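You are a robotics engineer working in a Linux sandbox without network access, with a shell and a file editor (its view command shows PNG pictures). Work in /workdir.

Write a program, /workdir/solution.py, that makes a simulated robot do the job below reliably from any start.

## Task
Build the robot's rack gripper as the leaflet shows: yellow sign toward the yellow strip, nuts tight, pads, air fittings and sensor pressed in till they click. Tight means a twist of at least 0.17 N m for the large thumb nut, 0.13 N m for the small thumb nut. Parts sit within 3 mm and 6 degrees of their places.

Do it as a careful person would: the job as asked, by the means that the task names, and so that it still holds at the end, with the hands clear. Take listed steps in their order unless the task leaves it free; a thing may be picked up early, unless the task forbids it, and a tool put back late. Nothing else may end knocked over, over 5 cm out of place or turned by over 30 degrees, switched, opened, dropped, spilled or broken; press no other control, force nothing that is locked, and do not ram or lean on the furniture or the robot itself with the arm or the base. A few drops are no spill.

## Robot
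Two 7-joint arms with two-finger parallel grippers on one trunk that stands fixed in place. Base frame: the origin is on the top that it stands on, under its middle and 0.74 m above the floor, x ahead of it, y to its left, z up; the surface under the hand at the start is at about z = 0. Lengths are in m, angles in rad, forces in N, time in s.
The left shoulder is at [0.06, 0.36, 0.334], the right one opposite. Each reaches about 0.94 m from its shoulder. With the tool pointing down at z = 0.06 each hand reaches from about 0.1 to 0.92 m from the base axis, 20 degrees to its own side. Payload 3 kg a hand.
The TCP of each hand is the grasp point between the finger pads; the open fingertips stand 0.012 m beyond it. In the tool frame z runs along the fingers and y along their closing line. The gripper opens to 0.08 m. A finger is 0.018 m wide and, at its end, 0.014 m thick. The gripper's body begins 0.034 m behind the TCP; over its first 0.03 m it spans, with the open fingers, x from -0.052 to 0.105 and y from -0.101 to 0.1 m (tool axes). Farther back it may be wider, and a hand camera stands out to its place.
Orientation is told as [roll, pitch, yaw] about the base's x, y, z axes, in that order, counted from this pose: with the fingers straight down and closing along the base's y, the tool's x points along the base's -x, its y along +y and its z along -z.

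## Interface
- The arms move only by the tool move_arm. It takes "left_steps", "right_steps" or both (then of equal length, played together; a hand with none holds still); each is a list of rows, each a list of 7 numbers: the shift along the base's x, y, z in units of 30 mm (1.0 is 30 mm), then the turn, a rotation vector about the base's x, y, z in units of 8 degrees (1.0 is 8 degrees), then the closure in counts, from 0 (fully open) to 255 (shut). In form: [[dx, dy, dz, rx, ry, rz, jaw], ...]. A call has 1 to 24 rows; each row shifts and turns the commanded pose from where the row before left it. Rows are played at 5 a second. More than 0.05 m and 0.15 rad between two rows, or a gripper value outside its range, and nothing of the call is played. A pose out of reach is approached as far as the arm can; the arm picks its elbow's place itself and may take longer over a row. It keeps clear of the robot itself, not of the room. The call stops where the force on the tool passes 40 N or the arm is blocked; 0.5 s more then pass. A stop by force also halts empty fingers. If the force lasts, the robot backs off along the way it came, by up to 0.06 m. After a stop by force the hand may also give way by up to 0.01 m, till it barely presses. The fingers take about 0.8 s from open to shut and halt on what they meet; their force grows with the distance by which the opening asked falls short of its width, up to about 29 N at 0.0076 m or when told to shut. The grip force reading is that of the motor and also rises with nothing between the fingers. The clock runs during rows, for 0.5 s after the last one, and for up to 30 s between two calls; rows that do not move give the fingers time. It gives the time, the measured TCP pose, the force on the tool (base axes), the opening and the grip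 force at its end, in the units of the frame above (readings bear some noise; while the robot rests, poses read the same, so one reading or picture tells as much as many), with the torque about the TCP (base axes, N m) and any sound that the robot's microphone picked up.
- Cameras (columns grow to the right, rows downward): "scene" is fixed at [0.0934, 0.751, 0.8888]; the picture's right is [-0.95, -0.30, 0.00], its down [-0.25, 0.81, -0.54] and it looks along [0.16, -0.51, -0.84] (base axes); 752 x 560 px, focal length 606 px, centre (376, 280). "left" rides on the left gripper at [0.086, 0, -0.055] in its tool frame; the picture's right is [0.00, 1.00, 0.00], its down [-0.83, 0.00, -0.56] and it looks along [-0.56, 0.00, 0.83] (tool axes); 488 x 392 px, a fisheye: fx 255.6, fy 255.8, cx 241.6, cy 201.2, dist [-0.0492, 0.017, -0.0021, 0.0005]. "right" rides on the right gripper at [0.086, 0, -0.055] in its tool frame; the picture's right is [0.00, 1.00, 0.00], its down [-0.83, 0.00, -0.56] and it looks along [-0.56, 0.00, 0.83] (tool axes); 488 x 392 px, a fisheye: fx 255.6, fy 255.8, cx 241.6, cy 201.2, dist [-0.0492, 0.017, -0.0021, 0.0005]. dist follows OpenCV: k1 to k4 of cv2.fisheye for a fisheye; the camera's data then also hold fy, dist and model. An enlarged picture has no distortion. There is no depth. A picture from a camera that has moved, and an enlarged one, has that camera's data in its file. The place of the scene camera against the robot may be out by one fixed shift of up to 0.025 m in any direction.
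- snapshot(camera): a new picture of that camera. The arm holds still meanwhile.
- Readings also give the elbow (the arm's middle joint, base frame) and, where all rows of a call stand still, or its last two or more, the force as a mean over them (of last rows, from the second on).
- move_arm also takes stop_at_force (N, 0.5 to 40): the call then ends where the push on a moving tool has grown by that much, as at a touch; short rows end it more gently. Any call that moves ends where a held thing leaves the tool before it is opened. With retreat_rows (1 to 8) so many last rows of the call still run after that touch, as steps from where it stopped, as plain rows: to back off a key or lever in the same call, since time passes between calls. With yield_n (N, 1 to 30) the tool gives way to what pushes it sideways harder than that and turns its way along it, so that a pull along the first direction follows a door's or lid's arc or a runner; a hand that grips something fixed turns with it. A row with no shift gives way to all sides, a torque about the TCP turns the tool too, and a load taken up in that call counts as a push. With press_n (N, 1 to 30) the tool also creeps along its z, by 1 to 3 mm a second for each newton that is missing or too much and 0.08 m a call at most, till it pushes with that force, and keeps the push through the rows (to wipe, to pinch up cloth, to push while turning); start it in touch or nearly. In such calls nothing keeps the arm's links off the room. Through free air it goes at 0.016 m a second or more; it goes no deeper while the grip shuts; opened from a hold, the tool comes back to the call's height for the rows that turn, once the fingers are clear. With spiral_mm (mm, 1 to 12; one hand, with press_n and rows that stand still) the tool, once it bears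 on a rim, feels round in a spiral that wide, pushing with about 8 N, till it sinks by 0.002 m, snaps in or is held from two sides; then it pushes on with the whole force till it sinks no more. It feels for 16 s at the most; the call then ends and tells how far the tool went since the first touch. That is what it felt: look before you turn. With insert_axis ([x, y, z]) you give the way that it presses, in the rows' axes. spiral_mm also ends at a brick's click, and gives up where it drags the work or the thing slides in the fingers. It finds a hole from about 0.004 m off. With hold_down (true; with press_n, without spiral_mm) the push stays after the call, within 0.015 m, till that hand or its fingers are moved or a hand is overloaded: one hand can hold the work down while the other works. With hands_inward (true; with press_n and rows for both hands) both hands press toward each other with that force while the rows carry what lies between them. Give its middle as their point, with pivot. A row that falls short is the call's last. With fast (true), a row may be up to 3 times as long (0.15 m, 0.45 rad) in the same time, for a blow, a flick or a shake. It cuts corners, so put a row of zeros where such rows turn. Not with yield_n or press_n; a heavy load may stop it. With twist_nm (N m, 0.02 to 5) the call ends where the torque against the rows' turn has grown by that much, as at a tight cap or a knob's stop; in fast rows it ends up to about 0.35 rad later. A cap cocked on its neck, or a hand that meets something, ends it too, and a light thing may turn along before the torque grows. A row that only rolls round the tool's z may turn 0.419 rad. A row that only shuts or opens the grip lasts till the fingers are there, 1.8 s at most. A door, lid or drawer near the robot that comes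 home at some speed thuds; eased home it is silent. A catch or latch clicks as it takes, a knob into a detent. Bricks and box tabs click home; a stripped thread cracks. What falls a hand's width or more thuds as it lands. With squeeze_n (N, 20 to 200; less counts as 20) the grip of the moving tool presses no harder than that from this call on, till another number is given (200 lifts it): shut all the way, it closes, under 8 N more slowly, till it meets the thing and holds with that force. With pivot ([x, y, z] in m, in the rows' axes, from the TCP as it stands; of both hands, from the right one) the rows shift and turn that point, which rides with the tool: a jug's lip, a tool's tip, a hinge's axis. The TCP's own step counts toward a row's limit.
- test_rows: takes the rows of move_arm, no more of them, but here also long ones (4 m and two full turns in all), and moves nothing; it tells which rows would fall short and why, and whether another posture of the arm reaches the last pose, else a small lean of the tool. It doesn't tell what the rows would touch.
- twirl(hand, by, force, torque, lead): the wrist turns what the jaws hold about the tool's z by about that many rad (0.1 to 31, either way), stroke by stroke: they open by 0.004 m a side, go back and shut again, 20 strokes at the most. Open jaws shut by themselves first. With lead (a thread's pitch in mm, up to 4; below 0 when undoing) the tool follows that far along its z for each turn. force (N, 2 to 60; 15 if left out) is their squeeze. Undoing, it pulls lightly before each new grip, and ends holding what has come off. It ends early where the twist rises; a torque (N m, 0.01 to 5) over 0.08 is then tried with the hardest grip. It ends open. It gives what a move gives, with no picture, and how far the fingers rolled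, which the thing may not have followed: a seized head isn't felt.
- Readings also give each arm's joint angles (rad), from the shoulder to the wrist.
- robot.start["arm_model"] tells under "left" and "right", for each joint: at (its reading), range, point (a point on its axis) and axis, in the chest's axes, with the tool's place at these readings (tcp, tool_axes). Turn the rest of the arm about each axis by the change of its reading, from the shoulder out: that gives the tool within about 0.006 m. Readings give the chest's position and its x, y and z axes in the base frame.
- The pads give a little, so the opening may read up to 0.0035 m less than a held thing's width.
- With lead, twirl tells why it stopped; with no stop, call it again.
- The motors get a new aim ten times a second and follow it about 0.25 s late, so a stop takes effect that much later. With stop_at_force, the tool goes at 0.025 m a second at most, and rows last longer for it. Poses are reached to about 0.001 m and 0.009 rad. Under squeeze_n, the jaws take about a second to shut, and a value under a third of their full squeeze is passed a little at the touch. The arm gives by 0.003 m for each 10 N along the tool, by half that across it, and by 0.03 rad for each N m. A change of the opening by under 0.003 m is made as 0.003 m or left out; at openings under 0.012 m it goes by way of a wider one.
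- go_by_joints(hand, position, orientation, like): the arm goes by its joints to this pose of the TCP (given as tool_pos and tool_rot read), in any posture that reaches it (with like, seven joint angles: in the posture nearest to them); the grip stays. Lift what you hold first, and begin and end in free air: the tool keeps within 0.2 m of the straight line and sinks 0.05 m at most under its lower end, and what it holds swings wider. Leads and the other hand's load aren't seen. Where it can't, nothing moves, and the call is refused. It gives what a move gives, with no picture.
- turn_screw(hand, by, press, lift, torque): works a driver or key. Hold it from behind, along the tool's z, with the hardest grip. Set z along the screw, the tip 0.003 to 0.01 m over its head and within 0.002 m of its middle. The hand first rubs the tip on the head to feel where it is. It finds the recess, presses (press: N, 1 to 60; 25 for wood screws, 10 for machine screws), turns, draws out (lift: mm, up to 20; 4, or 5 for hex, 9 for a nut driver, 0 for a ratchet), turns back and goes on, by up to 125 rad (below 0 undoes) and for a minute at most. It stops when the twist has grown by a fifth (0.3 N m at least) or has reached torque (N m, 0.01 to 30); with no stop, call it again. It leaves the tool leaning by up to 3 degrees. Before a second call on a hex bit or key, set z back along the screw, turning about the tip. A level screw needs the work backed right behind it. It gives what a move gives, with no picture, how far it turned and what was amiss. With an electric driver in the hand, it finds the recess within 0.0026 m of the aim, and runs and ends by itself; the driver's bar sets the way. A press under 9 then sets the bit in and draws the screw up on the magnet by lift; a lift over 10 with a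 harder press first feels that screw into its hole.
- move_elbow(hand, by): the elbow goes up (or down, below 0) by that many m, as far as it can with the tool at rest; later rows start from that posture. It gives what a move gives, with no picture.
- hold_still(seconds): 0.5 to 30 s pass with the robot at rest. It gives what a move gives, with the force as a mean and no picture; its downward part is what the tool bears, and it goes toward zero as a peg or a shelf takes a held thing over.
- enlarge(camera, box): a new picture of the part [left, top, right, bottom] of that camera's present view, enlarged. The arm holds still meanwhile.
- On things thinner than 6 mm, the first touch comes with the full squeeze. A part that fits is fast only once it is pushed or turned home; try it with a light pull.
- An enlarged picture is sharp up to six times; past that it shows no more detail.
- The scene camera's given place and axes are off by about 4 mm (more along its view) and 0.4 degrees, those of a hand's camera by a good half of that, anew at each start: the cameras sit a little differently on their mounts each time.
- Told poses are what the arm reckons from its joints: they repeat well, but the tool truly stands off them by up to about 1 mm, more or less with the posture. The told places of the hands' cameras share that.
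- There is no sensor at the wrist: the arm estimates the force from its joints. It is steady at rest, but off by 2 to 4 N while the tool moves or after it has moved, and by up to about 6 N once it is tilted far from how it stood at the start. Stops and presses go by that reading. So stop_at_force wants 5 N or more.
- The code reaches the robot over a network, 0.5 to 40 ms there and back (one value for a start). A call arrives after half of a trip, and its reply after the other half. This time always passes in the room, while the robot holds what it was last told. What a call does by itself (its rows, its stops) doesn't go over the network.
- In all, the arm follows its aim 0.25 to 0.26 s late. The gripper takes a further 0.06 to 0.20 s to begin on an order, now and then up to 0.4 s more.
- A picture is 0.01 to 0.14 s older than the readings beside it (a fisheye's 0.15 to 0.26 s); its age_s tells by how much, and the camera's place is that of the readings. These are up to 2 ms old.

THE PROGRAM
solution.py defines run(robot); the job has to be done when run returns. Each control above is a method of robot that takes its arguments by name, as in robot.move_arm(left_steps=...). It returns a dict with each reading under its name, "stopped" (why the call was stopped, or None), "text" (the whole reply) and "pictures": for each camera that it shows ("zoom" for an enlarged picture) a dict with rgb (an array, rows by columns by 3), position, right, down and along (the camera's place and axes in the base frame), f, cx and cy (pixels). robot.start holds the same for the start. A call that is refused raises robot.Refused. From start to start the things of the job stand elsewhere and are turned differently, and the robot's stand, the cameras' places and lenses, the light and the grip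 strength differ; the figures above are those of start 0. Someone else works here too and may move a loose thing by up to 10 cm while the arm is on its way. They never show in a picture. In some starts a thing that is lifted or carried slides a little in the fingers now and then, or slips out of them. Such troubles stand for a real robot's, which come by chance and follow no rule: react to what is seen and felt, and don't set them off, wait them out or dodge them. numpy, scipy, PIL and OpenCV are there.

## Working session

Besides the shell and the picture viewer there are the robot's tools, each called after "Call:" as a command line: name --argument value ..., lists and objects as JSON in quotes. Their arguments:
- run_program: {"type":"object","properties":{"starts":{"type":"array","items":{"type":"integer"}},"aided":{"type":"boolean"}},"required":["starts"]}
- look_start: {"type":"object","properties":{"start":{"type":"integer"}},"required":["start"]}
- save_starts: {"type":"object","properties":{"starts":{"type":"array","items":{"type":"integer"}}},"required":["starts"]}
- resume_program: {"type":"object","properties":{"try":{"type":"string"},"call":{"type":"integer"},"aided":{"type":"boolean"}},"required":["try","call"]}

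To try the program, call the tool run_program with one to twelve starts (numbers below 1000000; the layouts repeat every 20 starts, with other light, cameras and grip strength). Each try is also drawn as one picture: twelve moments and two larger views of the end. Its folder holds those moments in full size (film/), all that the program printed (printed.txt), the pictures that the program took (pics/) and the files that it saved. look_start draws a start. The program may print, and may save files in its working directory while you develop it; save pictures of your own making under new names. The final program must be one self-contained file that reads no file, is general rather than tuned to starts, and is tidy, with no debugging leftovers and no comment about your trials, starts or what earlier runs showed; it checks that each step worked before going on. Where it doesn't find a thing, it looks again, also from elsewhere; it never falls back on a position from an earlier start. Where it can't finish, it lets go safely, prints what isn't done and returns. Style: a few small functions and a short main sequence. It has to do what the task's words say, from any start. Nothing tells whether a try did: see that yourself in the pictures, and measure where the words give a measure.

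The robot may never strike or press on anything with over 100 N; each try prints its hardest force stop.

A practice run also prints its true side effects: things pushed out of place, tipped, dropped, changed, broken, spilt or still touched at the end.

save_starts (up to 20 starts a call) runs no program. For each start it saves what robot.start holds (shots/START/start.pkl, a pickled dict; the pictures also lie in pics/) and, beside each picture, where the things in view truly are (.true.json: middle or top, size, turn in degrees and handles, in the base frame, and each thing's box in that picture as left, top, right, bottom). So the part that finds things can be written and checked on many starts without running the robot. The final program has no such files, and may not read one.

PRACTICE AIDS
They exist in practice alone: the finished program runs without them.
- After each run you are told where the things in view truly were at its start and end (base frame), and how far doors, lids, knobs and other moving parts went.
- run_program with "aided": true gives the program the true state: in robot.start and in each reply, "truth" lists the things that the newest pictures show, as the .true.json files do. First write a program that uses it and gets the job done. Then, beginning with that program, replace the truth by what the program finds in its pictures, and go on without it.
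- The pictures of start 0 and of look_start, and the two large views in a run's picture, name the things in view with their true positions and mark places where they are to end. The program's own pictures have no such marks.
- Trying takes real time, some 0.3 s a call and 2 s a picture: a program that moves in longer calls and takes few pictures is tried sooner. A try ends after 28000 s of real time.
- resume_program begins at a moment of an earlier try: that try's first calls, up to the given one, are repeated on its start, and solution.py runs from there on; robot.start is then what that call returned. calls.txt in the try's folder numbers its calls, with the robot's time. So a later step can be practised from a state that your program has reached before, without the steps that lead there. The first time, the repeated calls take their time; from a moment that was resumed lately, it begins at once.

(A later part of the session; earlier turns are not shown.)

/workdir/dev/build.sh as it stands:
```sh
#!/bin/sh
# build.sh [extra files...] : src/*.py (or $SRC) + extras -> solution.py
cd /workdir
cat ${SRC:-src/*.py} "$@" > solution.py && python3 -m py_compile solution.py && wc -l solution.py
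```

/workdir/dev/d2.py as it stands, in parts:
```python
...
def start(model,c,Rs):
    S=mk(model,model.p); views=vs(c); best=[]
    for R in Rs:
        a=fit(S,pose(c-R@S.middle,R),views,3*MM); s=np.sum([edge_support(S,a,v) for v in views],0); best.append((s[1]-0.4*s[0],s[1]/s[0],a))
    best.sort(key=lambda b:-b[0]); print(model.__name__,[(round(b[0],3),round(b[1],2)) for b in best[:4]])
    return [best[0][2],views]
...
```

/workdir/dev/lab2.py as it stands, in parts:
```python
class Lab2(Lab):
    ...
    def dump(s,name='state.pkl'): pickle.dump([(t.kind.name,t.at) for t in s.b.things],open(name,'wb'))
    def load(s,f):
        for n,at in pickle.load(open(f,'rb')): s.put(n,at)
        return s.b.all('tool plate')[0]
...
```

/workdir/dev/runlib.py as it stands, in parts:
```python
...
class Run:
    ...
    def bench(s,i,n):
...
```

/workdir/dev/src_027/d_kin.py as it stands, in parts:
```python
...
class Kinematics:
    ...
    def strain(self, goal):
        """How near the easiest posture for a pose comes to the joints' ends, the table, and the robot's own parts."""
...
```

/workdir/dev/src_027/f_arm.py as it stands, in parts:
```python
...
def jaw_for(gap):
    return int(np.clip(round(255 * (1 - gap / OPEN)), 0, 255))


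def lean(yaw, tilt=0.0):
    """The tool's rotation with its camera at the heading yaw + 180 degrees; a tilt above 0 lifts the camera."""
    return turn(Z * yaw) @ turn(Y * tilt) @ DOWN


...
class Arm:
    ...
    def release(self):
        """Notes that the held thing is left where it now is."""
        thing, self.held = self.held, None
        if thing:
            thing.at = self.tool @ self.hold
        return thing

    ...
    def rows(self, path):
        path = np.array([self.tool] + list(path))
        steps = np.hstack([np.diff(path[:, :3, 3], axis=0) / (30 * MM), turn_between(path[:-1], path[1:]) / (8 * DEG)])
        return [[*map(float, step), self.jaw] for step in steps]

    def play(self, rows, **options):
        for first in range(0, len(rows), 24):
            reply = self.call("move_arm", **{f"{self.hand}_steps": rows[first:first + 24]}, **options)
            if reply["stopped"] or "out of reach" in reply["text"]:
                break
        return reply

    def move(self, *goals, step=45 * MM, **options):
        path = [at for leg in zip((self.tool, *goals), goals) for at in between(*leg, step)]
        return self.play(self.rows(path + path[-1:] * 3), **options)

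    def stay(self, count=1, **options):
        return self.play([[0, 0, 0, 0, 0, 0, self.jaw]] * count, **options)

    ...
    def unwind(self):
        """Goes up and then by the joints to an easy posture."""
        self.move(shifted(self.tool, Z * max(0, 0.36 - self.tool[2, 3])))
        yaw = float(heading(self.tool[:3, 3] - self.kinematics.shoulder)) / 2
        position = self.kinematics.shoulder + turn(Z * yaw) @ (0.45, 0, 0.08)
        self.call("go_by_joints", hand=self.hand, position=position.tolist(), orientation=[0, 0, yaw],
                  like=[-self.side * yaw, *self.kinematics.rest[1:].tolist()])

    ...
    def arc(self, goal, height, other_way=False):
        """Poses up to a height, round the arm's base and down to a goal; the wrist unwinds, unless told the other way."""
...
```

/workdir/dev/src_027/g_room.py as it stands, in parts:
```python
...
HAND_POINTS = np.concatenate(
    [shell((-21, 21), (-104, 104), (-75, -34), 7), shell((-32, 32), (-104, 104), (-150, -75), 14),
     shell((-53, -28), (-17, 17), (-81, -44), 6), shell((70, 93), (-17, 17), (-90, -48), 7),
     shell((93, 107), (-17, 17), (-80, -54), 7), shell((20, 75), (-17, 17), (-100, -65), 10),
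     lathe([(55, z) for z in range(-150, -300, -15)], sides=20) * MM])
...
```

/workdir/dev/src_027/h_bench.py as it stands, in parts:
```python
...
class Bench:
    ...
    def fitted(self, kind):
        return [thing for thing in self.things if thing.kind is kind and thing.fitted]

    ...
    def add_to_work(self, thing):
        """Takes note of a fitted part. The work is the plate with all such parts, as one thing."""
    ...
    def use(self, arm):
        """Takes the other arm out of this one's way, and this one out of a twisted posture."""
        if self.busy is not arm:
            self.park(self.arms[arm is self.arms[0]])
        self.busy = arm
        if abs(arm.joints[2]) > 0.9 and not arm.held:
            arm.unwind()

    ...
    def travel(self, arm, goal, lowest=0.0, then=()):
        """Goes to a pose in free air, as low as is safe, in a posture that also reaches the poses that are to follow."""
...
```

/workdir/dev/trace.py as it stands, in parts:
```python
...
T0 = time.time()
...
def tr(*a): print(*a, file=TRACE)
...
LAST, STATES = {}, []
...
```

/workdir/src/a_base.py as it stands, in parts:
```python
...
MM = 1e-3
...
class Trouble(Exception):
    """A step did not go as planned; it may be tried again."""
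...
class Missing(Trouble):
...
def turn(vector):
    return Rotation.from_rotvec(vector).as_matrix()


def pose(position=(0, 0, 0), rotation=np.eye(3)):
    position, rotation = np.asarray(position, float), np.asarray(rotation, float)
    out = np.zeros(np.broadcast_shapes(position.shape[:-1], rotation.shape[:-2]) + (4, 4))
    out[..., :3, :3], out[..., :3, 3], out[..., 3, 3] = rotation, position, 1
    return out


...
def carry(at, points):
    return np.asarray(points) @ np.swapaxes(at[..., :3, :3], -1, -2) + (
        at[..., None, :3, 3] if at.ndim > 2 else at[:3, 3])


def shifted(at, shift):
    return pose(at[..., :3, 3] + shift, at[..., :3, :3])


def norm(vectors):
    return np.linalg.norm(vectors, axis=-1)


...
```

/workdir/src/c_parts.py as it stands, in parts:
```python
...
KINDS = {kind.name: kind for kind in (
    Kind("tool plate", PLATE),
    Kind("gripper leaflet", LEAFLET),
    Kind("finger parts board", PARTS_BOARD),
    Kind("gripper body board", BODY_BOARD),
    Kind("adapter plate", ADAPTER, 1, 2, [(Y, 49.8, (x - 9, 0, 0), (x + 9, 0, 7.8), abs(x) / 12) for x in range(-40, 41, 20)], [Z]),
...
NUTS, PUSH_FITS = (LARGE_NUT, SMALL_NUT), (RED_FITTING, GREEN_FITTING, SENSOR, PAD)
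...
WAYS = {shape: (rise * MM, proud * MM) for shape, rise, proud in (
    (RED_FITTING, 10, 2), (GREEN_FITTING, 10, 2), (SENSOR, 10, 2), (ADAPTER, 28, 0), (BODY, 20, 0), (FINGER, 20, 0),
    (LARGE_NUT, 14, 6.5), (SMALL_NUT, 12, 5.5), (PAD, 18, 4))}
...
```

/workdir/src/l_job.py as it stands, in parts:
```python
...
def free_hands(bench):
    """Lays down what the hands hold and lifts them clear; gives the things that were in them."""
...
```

```bash
cd /workdir; python3 - <<'E'
import pickle
keys={tuple(round(v,3) for v in pickle.load(open(f'shots/{n}/start.pkl','rb'))['left_tool_pos']):n for n in range(20)}
print(len(keys)); open('dev/which.py','w').write(f"\nSTARTS={keys}\ndef which(robot): return min(STARTS.items(), key=lambda kv: norm(np.array(kv[0]) - robot.start['left_tool_pos']))[1]\n")
E
cat > dev/drop.py <<'E'

DROPS, RNG = {}, np.random.default_rng()
def oracle(bench, arm, count):
    bench.use(arm); arm.unwind(); out = []
    while len(out) < count:
        centre = [(0.06, 0.36), (0.06, -0.36), (0, 0)][RNG.choice(3, p=(.42, .42, .16))]
        a, r = RNG.uniform(-1.6, 1.6), RNG.uniform(0.11, 0.27)
        goal = pose((centre[0] + r * np.cos(a), centre[1] + r * np.sin(a), RNG.uniform(0.014, 0.045)), lean(RNG.uniform(-np.pi, np.pi), RNG.uniform(-0.9, 0.9)) @ turn(X * RNG.normal() * 0.12))
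        if goal[0, 3] < 0.1 or not arm.kinematics.strain(goal) < 6 or carry(goal, HAND_POINTS)[:, 2].min() < 0.003: continue
        texts = []
        for other in (False, True):
            texts.append(arm.robot.test_rows(**{f"{arm.hand}_steps": arm.rows(arm.arc(goal, 0.16, other))})["text"][:400])
            if "every row is" in texts[-1]: break
        out.append((goal, texts))
    pickle.dump(out, open(f"oracle_{arm.hand}.pkl", "wb"))
def _drop():
    g = globals(); travel = Bench.travel
    def _travel(self, arm, goal, *a, **k):
        travel(self, arm, goal, *a, **k)
        if sys._getframe(1).f_code.co_name == "line_up" and LAST.get("drops", 0) > 0:
            LAST["drops"] -= 1; LAST["tries"] -= 1
            a, r = RNG.uniform(0, 2 * np.pi), RNG.uniform(0, 0.06)
            way = np.array([np.cos(a), np.sin(a), 0])
            arm.move(shifted(arm.tool, way * (r + 0.02) + 5 * MM * Z), step=20 * MM)
            arm.jaw = jaw_for(arm.gap + 12 * MM); thing = arm.release()
            arm.play([[*(-way * 0.4).tolist(), 0, 0, 0, arm.jaw]] * 3); arm.stay(4)
            thing.at = arm.tool @ arm.hold
            raise Missing(thing, "was dropped on purpose")
    Bench.travel = _travel
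    persist_ = g["persist"]
    def _persist(bench, step, *a):
        if step is not g["fasten"]: return persist_(bench, step, *a)
        kind = a[0]; LAST["drops"] = DROPS.get(kind.name, 0); LAST["tries"] = 0
        if kind.name not in DROPS and "stop" in DROPS and bench.fitted(KINDS["gripper body"]): raise Trouble("the test is over")
        for _ in range(2):
            try:
                part = persist_(bench, step, *a)
                if kind.shape in NUTS and "loose" in DROPS:
                    part.at = shifted(part.at, Z * WAYS[kind.shape][1]); bench.add_to_work(part)
                return part
            except Trouble: pass
            except RuntimeError: break
        print("FAILED", kind.name); tr("#### FAILED", kind.name); free_hands(bench)
        if time.time() - T0 > 4200 or kind.name in ("adapter plate", "gripper body", "gripper finger"): raise Trouble("test failed")
    g["persist"] = _persist
    run_, tighten_, build_ = g["run"], g["tighten"], g["build"]
    g["tighten"] = lambda *a: None if "loose" in DROPS else tighten_(*a)
    def _run(robot):
        LAST["start"] = which(robot); DROPS.update(PLAN[LAST["start"]]); run_(robot)
    g["run"] = _run
    def _build(bench):
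        if "oracle" in DROPS: oracle(bench, bench.arms[DROPS["oracle"]], 1100)
        build_(bench)
    g["build"] = _build
_drop()
E
cat > dev/plan.py <<'E'
SM = {"large thumb nut": 2, "gripper finger": 2, "small thumb nut": 2, "finger pad": 2, "loose": 1}
PLAN = {15: {"adapter plate": 4, "gripper body": 4, "stop": 1, "oracle": 0}, 16: {"adapter plate": 4, "gripper body": 4, "stop": 1, "oracle": 1},
        17: SM, 18: SM, 19: {"rack sensor": 1, "adapter plate": 1, "gripper finger": 1}}
E
dev/build.sh dev/trace.py dev/which.py dev/drop.py dev/plan.py
```

```text
20
2054 solution.py
```

Call:
run_program --starts '[15,16,17,18,19]' --aided true

```text
start 15: the program ran to its end; ended at 1864 s after 2513 calls; force stops 0; side effects: none; picture: runs/028_start15/film.png
truly, at the start (base frame, m): tool plate middle [0.302, 0.099, 0.026], turned 169.0 degrees; adapter plate middle [0.435, 0.358, 0.022], turned -80.0 degrees; gripper body middle [0.265, 0.415, 0.041], turned 63.0 degrees; gripper finger middle [0.353, -0.113, 0.035], turned 52.0 degrees; gripper finger middle [0.458, -0.025, 0.035], turned 139.0 degrees; large thumb nut middle [0.197, -0.045, 0.009], turned 157.0 degrees; small thumb nut middle [0.183, -0.25, 0.008], turned -152.0 degrees; finger pad middle [0.342, -0.26, 0.013], turned -137.0 degrees; large thumb nut middle [0.221, -0.134, 0.009], turned 111.0 degrees; small thumb nut middle [0.214, -0.19, 0.008], turned -33.0 degrees; finger pad middle [0.41, -0.116, 0.018], turned 69.0 degrees; green air fitting middle [0.474, -0.259, 0.007], turned -129.0 degrees; red air fitting middle [0.394, -0.265, 0.01], turned -123.0 degrees; rack sensor middle [0.444, -0.2, 0.043], turned -90.0 degrees; gripper leaflet middle [0.661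, 0.061, 0.133], turned -96.0 degrees; finger parts board middle [0.352, -0.14, 0.012], turned -90.0 degrees
truly, at the end (base frame, m): tool plate middle [0.302, 0.099, 0.026], turned 169.0 degrees; adapter plate middle [0.301, 0.096, 0.028], turned -11.0 degrees; gripper body middle [0.1, 0.146, 0.024], turned 60.0 degrees; gripper finger middle [0.353, -0.113, 0.035], turned 53.0 degrees; gripper finger middle [0.458, -0.025, 0.035], turned 139.0 degrees; large thumb nut middle [0.197, -0.045, 0.009], turned 157.0 degrees; small thumb nut middle [0.183, -0.25, 0.008], turned -152.0 degrees; finger pad middle [0.342, -0.26, 0.013], turned -137.0 degrees; large thumb nut middle [0.221, -0.134, 0.009], turned 111.0 degrees; small thumb nut middle [0.214, -0.19, 0.008], turned -33.0 degrees; finger pad middle [0.41, -0.116, 0.018], turned 69.0 degrees; green air fitting middle [0.337, 0.041, 0.043], turned -11.0 degrees; red air fitting middle [0.247, 0.058, 0.043], turned -79.0 degrees; rack sensor middle [0.265, 0.151, 0.053], turned 32.0 degrees; teal scrub top middle [0.484, 0.679, 0.041], its own corners (two of the hem, then the upper outer ends) [[0.37, 0.685, 0.002], [0.501, 0.704, 0.001], [0.384, 0.578, 0.006], [0.413, 0.748, 0.001]], the middle of its top edge [0.617, 0.652, 0.003], 13% lying open
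Mishap: the green air fitting slipped out of the hand.
Mishap: the adapter plate was dropped on purpose.
Mishap: the adapter plate was dropped on purpose.
Mishap: the adapter plate was dropped on purpose.
Mishap: the adapter plate slipped out of the hand.
Mishap: the adapter plate was dropped on purpose.
Mishap: the gripper body was dropped on purpose.
Mishap: the gripper body isn't where it should be.
Mishap: the gripper body isn't where it should be.
Mishap: the gripper body isn't where it should be.
Mishap: the gripper body isn't where it should be.
Mishap: the gripper body isn't where it should be.
Mishap: the gripper body isn't where it should be.
Mishap: the gripper body isn't where it should be.
Mishap: the gripper body isn't where it should be.
FAILED gripper body
The rack gripper isn't finished, as test failed. Still to be fitted: gripper body, large thumb nut, small thumb nut, gripper finger, finger pad.

start 16: the program ran to its end; ended at 2665 s after 2942 calls; force stops 0; side effects: none; picture: runs/028_start16/film.png
truly, at the start (base frame, m): tool plate middle [0.323, 0.209, 0.026], turned -94.0 degrees; adapter plate middle [0.42, 0.435, 0.022], turned -93.0 degrees; gripper body middle [0.262, 0.499, 0.041], turned 144.0 degrees; gripper finger middle [0.355, 0.035, 0.035], turned -90.0 degrees; gripper finger middle [0.42, 0.073, 0.035], turned 178.0 degrees; large thumb nut middle [0.256, 0.027, 0.02], turned 154.0 degrees; small thumb nut middle [0.294, -0.207, 0.009], turned 142.0 degrees; finger pad middle [0.33, -0.125, 0.018], turned -90.0 degrees; large thumb nut middle [0.188, 0.092, 0.009], turned -171.0 degrees; small thumb nut middle [0.242, -0.08, 0.019], turned 65.0 degrees; finger pad middle [0.396, -0.067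, 0.018], turned -26.0 degrees; green air fitting middle [0.405, 0.004, 0.018], turned -166.0 degrees; red air fitting middle [0.486, -0.03, 0.007], turned -20.0 degrees; rack sensor middle [0.444, -0.1, 0.043], turned -90.0 degrees; gripper leaflet middle [0.673, 0.197, 0.133], turned -89.0 degrees; gripper body board middle [0.351, 0.438, 0.009], turned -93.0 degrees
truly, at the end (base frame, m): tool plate middle [0.323, 0.209, 0.026], turned -94.0 degrees; adapter plate middle [0.326, 0.208, 0.028], turned 87.0 degrees; gripper body middle [0.227, 0.288, 0.042], turned -135.0 degrees; gripper finger middle [0.355, 0.035, 0.035], turned -90.0 degrees; gripper finger middle [0.42, 0.073, 0.035], turned 178.0 degrees; large thumb nut middle [0.256, 0.027, 0.02], turned 154.0 degrees; small thumb nut middle [0.294, -0.207, 0.009], turned 142.0 degrees; finger pad middle [0.33, -0.125, 0.018], turned -90.0 degrees; large thumb nut middle [0.188, 0.092, 0.009], turned -171.0 degrees; small thumb nut middle [0.242, -0.08, 0.019], turned 65.0 degrees; finger pad middle [0.396, -0.067, 0.018], turned -26.0 degrees; green air fitting middle [0.376, 0.251, 0.043], turned -26.0 degrees; red air fitting middle [0.37, 0.159, 0.043], turned 121.0 degrees; rack sensor middle [0.276, 0.166, 0.053], turned 50.0 degrees
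Mishap: the adapter plate was dropped on purpose.
Mishap: the adapter plate was dropped on purpose.
Mishap: the adapter plate was dropped on purpose.
Mishap: the adapter plate was dropped on purpose.
Mishap: the adapter plate slipped out of the hand.
Mishap: the adapter plate can't be brought into a handy stance.
Mishap: the adapter plate slipped out of the hand.
Mishap: the adapter plate slipped out of the hand.
Mishap: the adapter plate isn't where it should be.
Mishap: the gripper body was dropped on purpose.
Mishap: go_by_joints was refused: it found no way there; nothing moved.
Mishap: the gripper body isn't where it should be.
Mishap: the gripper body isn't where it should be.
Mishap: the gripper body isn't where it should be.
Mishap: the gripper body isn't where it should be.
Mishap: the gripper body isn't where it should be.
Mishap: the gripper body isn't where it should be.
Mishap: the gripper body isn't where it should be.
FAILED gripper body
The rack gripper isn't finished, as test failed. Still to be fitted: gripper body, large thumb nut, small thumb nut, gripper finger, finger pad.

start 17: the program ran to its end; ended at 3666 s after 1815 calls; force stops 0; side effects: none; picture: runs/028_start17/film.png
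truly, at the start (base frame, m): tool plate middle [0.35, 0.209, 0.026], turned -89.0 degrees; adapter plate middle [0.42, 0.436, 0.022], turned -91.0 degrees; gripper body middle [0.255, 0.43, 0.041], turned 71.0 degrees; gripper finger middle [0.368, 0.103, 0.032], turned 14.0 degrees; gripper finger middle [0.385, -0.022, 0.035], turned 74.0 degrees; large thumb nut middle [0.287, 0.094, 0.011], turned 172.0 degrees; small thumb nut middle [0.252, -0.152, 0.008], turned -29.0 degrees; finger pad middle [0.344, -0.067, 0.021], turned -3.0 degrees; large thumb nut middle [0.214, 0.027, 0.011], turned 69.0 degrees; small thumb nut middle [0.302, -0.067, 0.019], turned 86.0 degrees; finger pad middle [0.359, -0.161, 0.01], turned -22.0 degrees; green air fitting middle [0.418, -0.211, 0.007], turned -90.0 degrees; red air fitting middle [0.504, 0.023, 0.007], turned 175.0 degrees; rack sensor middle [0.434, -0.099, 0.043], turned -93.0 degrees; gripper leaflet middle [0.648, 0.251, 0.133], turned -96.0 degrees; gripper body board middle [0.35, 0.437, 0.009], turned -91.0 degrees
truly, at the end (base frame, m): tool plate middle [0.35, 0.209, 0.026], turned -90.0 degrees; adapter plate middle [0.353, 0.209, 0.028], turned 91.0 degrees; gripper body middle [0.354, 0.208, 0.062], turned -90.0 degrees; gripper finger middle [0.319, 0.208, 0.096], turned 90.0 degrees; gripper finger middle [0.389, 0.208, 0.096], turned -90.0 degrees; large thumb nut middle [0.353, 0.267, 0.053], turned -158.0 degrees; small thumb nut middle [0.334, 0.208, 0.093], turned 94.0 degrees; finger pad middle [0.299, 0.208, 0.113], turned 89.0 degrees; large thumb nut middle [0.353, 0.151, 0.053], turned 143.0 degrees; small thumb nut middle [0.374, 0.208, 0.093], turned 127.0 degrees; finger pad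 middle [0.304, 0.313, 0.007], turned -179.0 degrees; green air fitting middle [0.4, 0.255, 0.043], turned 142.0 degrees; red air fitting middle [0.4, 0.163, 0.043], turned -67.0 degrees; rack sensor middle [0.306, 0.162, 0.053], turned 12.0 degrees
Mishap: the large thumb nut was dropped on purpose.
Mishap: the large thumb nut was dropped on purpose.
Mishap: the large thumb nut was dropped on purpose.
Mishap: the large thumb nut was dropped on purpose.
Mishap: the gripper finger was dropped on purpose.
Mishap: the gripper finger was dropped on purpose.
Mishap: the gripper finger was dropped on purpose.
Mishap: the gripper finger was dropped on purpose.
Mishap: the small thumb nut was dropped on purpose.
Mishap: the small thumb nut was dropped on purpose.
Mishap: the small thumb nut slipped out of the hand.
Mishap: the small thumb nut was dropped on purpose.
Mishap: the small thumb nut was dropped on purpose.
Mishap: the finger pad was dropped on purpose.
Mishap: the finger pad was dropped on purpose.
Mishap: the finger pad slipped out of the hand.
Mishap: the finger pad was dropped on purpose.
FAILED finger pad
The rack gripper isn't finished, as test failed. Still to be fitted: finger pad.

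start 18: the program ran to its end; ended at 3924 s after 1680 calls; force stops 0; side effects: none; picture: runs/028_start18/film.png
truly, at the start (base frame, m): tool plate middle [0.286, 0.154, 0.026], turned -86.0 degrees; adapter plate middle [0.377, 0.38, 0.022], turned -86.0 degrees; gripper body middle [0.209, 0.395, 0.041], turned -129.0 degrees; gripper finger middle [0.34, 0.011, 0.035], turned 60.0 degrees; gripper finger middle [0.301, -0.251, 0.01], turned -129.0 degrees; large thumb nut middle [0.155, 0.076, 0.009], turned -15.0 degrees; small thumb nut middle [0.229, -0.222, 0.008], turned 21.0 degrees; finger pad middle [0.302, -0.069, 0.018], turned -94.0 degrees; large thumb nut middle [0.152, 0.027, 0.009], turned -145.0 degrees; small thumb nut middle [0.257, -0.164, 0.019], turned 130.0 degrees; finger pad middle [0.413, -0.21, 0.013], turned -39.0 degrees; green air fitting middle [0.346, -0.103, 0.018], turned 0.0 degrees; red air fitting middle [0.368, -0.182, 0.018], turned 74.0 degrees; rack sensor middle [0.394, -0.15, 0.043], turned -90.0 degrees; gripper leaflet middle [0.604, 0.183, 0.133], turned -83.0 degrees; finger parts board middle [0.302, -0.09, 0.012], turned -90.0 degrees
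truly, at the end (base frame, m): tool plate middle [0.286, 0.154, 0.026], turned -86.0 degrees; adapter plate middle [0.288, 0.154, 0.028], turned -85.0 degrees; gripper body middle [0.288, 0.153, 0.062], turned -86.0 degrees; gripper finger middle [0.253, 0.15, 0.096], turned 94.0 degrees; gripper finger middle [0.29, 0.098, 0.048], turned 129.0 degrees; large thumb nut middle [0.293, 0.096, 0.053], turned -139.0 degrees; small thumb nut middle [0.229, -0.222, 0.008], turned 21.0 degrees; finger pad middle [0.302, -0.069, 0.018], turned -94.0 degrees; large thumb nut middle [0.284, 0.212, 0.053], turned -46.0 degrees; small thumb nut middle [0.257, -0.164, 0.019], turned 130.0 degrees; finger pad middle [0.413, -0.21, 0.013], turned -38.0 degrees; green air fitting middle [0.332, 0.203, 0.043], turned -28.0 degrees; red air fitting middle [0.339, 0.112, 0.043], turned 10.0 degrees; rack sensor middle [0.246, 0.104, 0.053], turned 160.0 degrees; teal scrub top middle [0.434, 0.729, 0.041], its own corners (two of the hem, then the upper outer ends) [[0.32, 0.735, 0.002], [0.451, 0.754, 0.001], [0.334, 0.628, 0.006], [0.363, 0.798, 0.001]], the middle of its top edge [0.567, 0.702, 0.003], 13% lying open
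Mishap: the large thumb nut was dropped on purpose.
Mishap: the large thumb nut was dropped on purpose.
Mishap: the large thumb nut was dropped on purpose.
Mishap: the large thumb nut isn't where it should be.
Mishap: the large thumb nut was dropped on purpose.
Mishap: the gripper finger was dropped on purpose.
Mishap: the gripper finger was dropped on purpose.
Mishap: the gripper finger isn't where it should be.
Mishap: the gripper finger isn't where it should be.
Mishap: the gripper finger isn't where it should be.
Mishap: the gripper finger isn't where it should be.
Mishap: the gripper finger isn't where it should be.
FAILED gripper finger
The rack gripper isn't finished, as test failed. Still to be fitted: small thumb nut, gripper finger, finger pad.

start 19: the program ran to its end; ended at 3325 s after 1683 calls; force stops 0; side effects: none; picture: runs/028_start19/film.png
truly, at the start (base frame, m): tool plate middle [0.363, 0.103, 0.026], turned -96.0 degrees; adapter plate middle [0.415, 0.36, 0.022], turned -83.0 degrees; gripper body middle [0.24, 0.33, 0.041], turned -119.0 degrees; gripper finger middle [0.39, -0.04, 0.035], turned -109.0 degrees; gripper finger middle [0.333, -0.177, 0.035], turned 39.0 degrees; large thumb nut middle [0.207, 0.054, 0.009], turned 17.0 degrees; small thumb nut middle [0.188, -0.208, 0.008], turned -110.0 degrees; finger pad middle [0.383, -0.23, 0.018], turned -149.0 degrees; large thumb nut middle [0.299, -0.087, 0.02], turned 92.0 degrees; small thumb nut middle [0.211, -0.186, 0.009], turned 92.0 degrees; finger pad middle [0.4, -0.174, 0.018], turned -178.0 degrees; green air fitting middle [0.391, -0.079, 0.018], turned -13.0 degrees; red air fitting middle [0.455, -0.019, 0.007], turned 83.0 degrees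; rack sensor middle [0.444, -0.2, 0.043], turned -90.0 degrees; gripper leaflet middle [0.633, 0.153, 0.133], turned -86.0 degrees; finger parts board middle [0.352, -0.14, 0.012], turned -90.0 degrees
truly, at the end (base frame, m): tool plate middle [0.363, 0.103, 0.026], turned -97.0 degrees; adapter plate middle [0.54, -0.361, 0.025], turned 115.0 degrees; gripper body middle [0.24, 0.331, 0.041], turned -119.0 degrees; gripper finger middle [0.39, -0.04, 0.035], turned -109.0 degrees; gripper finger middle [0.333, -0.177, 0.035], turned 39.0 degrees; small thumb nut middle [0.188, -0.208, 0.008], turned -110.0 degrees; finger pad middle [0.383, -0.23, 0.018], turned -149.0 degrees; large thumb nut middle [0.299, -0.087, 0.02], turned 92.0 degrees; small thumb nut middle [0.211, -0.186, 0.009], turned 92.0 degrees; finger pad middle [0.4, -0.174, 0.018], turned -178.0 degrees; green air fitting middle [0.418, 0.143, 0.043], turned -76.0 degrees; red air fitting middle [0.407, 0.051, 0.043], turned -3.0 degrees; rack sensor middle [0.314, 0.062, 0.053], turned -178.0 degrees; teal scrub top middle [0.484, 0.679, 0.041], its own corners (two of the hem, then the upper outer ends) [[0.37, 0.685, 0.002], [0.501, 0.704, 0.001], [0.384, 0.578, 0.006], [0.413, 0.748, 0.001]], the middle of its top edge [0.617, 0.652, 0.003], 13% lying open
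Mishap: go_by_joints was refused: it found no way there; nothing moved.
Mishap: the rack sensor was dropped on purpose.
Mishap: the adapter plate was dropped on purpose.
Mishap: the adapter plate doesn't sit in the hand as it should.
Mishap: the adapter plate slipped out of the hand.
Mishap: the adapter plate can't be brought into a handy stance.
Mishap: the adapter plate can't be brought into a handy stance.
Mishap: the adapter plate can't be brought into a handy stance.
Mishap: the adapter plate can't be brought into a handy stance.
Mishap: the adapter plate can't be brought into a handy stance.
Mishap: the adapter plate can't be brought into a handy stance.
FAILED adapter plate
The rack gripper isn't finished, as test failed. Still to be fitted: adapter plate, gripper body, large thumb nut, small thumb nut, gripper finger, finger pad.
```

```bash
cd /workdir && wc -l src/*.py && ls dev | head -80 && ls runs | tail -12
```

```text
  104 src/a_base.py
  131 src/b_shape.py
  161 src/c_parts.py
   85 src/d_kin.py
  221 src/e_vision.py
  205 src/f_arm.py
   67 src/g_room.py
  124 src/h_bench.py
  216 src/i_find.py
  177 src/j_plan.py
  177 src/k_skills.py
  220 src/l_job.py
 1888 total
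C4.pkl
a.png
all.sh
b.png
b0.pkl
b1.pkl
b10.pkl
b11.pkl
b12.pkl
b13.pkl
b14.pkl
b15.pkl
b16.pkl
b17.pkl
b18.pkl
b19.pkl
b2.pkl
b3.pkl
b4.pkl
b5.pkl
b6.pkl
b7.pkl
b8.pkl
b9.pkl
bad.pkl
build.sh
bv.py
c.png
c1.py
cal0.pkl
cal1.pkl
cal10.pkl
cal11.pkl
cal12.pkl
cal13.pkl
cal14.pkl
cal15.pkl
cal16.pkl
cal17.pkl
cal18.pkl
cal19.pkl
cal2.pkl
cal3.pkl
cal4.pkl
cal5.pkl
cal6.pkl
cal7.pkl
cal8.pkl
cal9.pkl
const.py
ctx.sh
d1.py
d2.py
d3.py
data.py
dims.py
drop.py
ed.py
fake.py
g0.py
g0b.py
g14.py
lab.py
lab2.py
last.sh
lib0.py
lib1.py
load.py
m.py
mkb.py
mkb2.py
ml.py
models.py
mont0.png
mont12.png
mont16.png
mont4.png
mont8.png
mt.py
nuts.sh
026_start9
027_start0
027_start10
027_start11
027_start13
027_start14
028_start15
028_start16
028_start17
028_start18
028_start19
tmp
```

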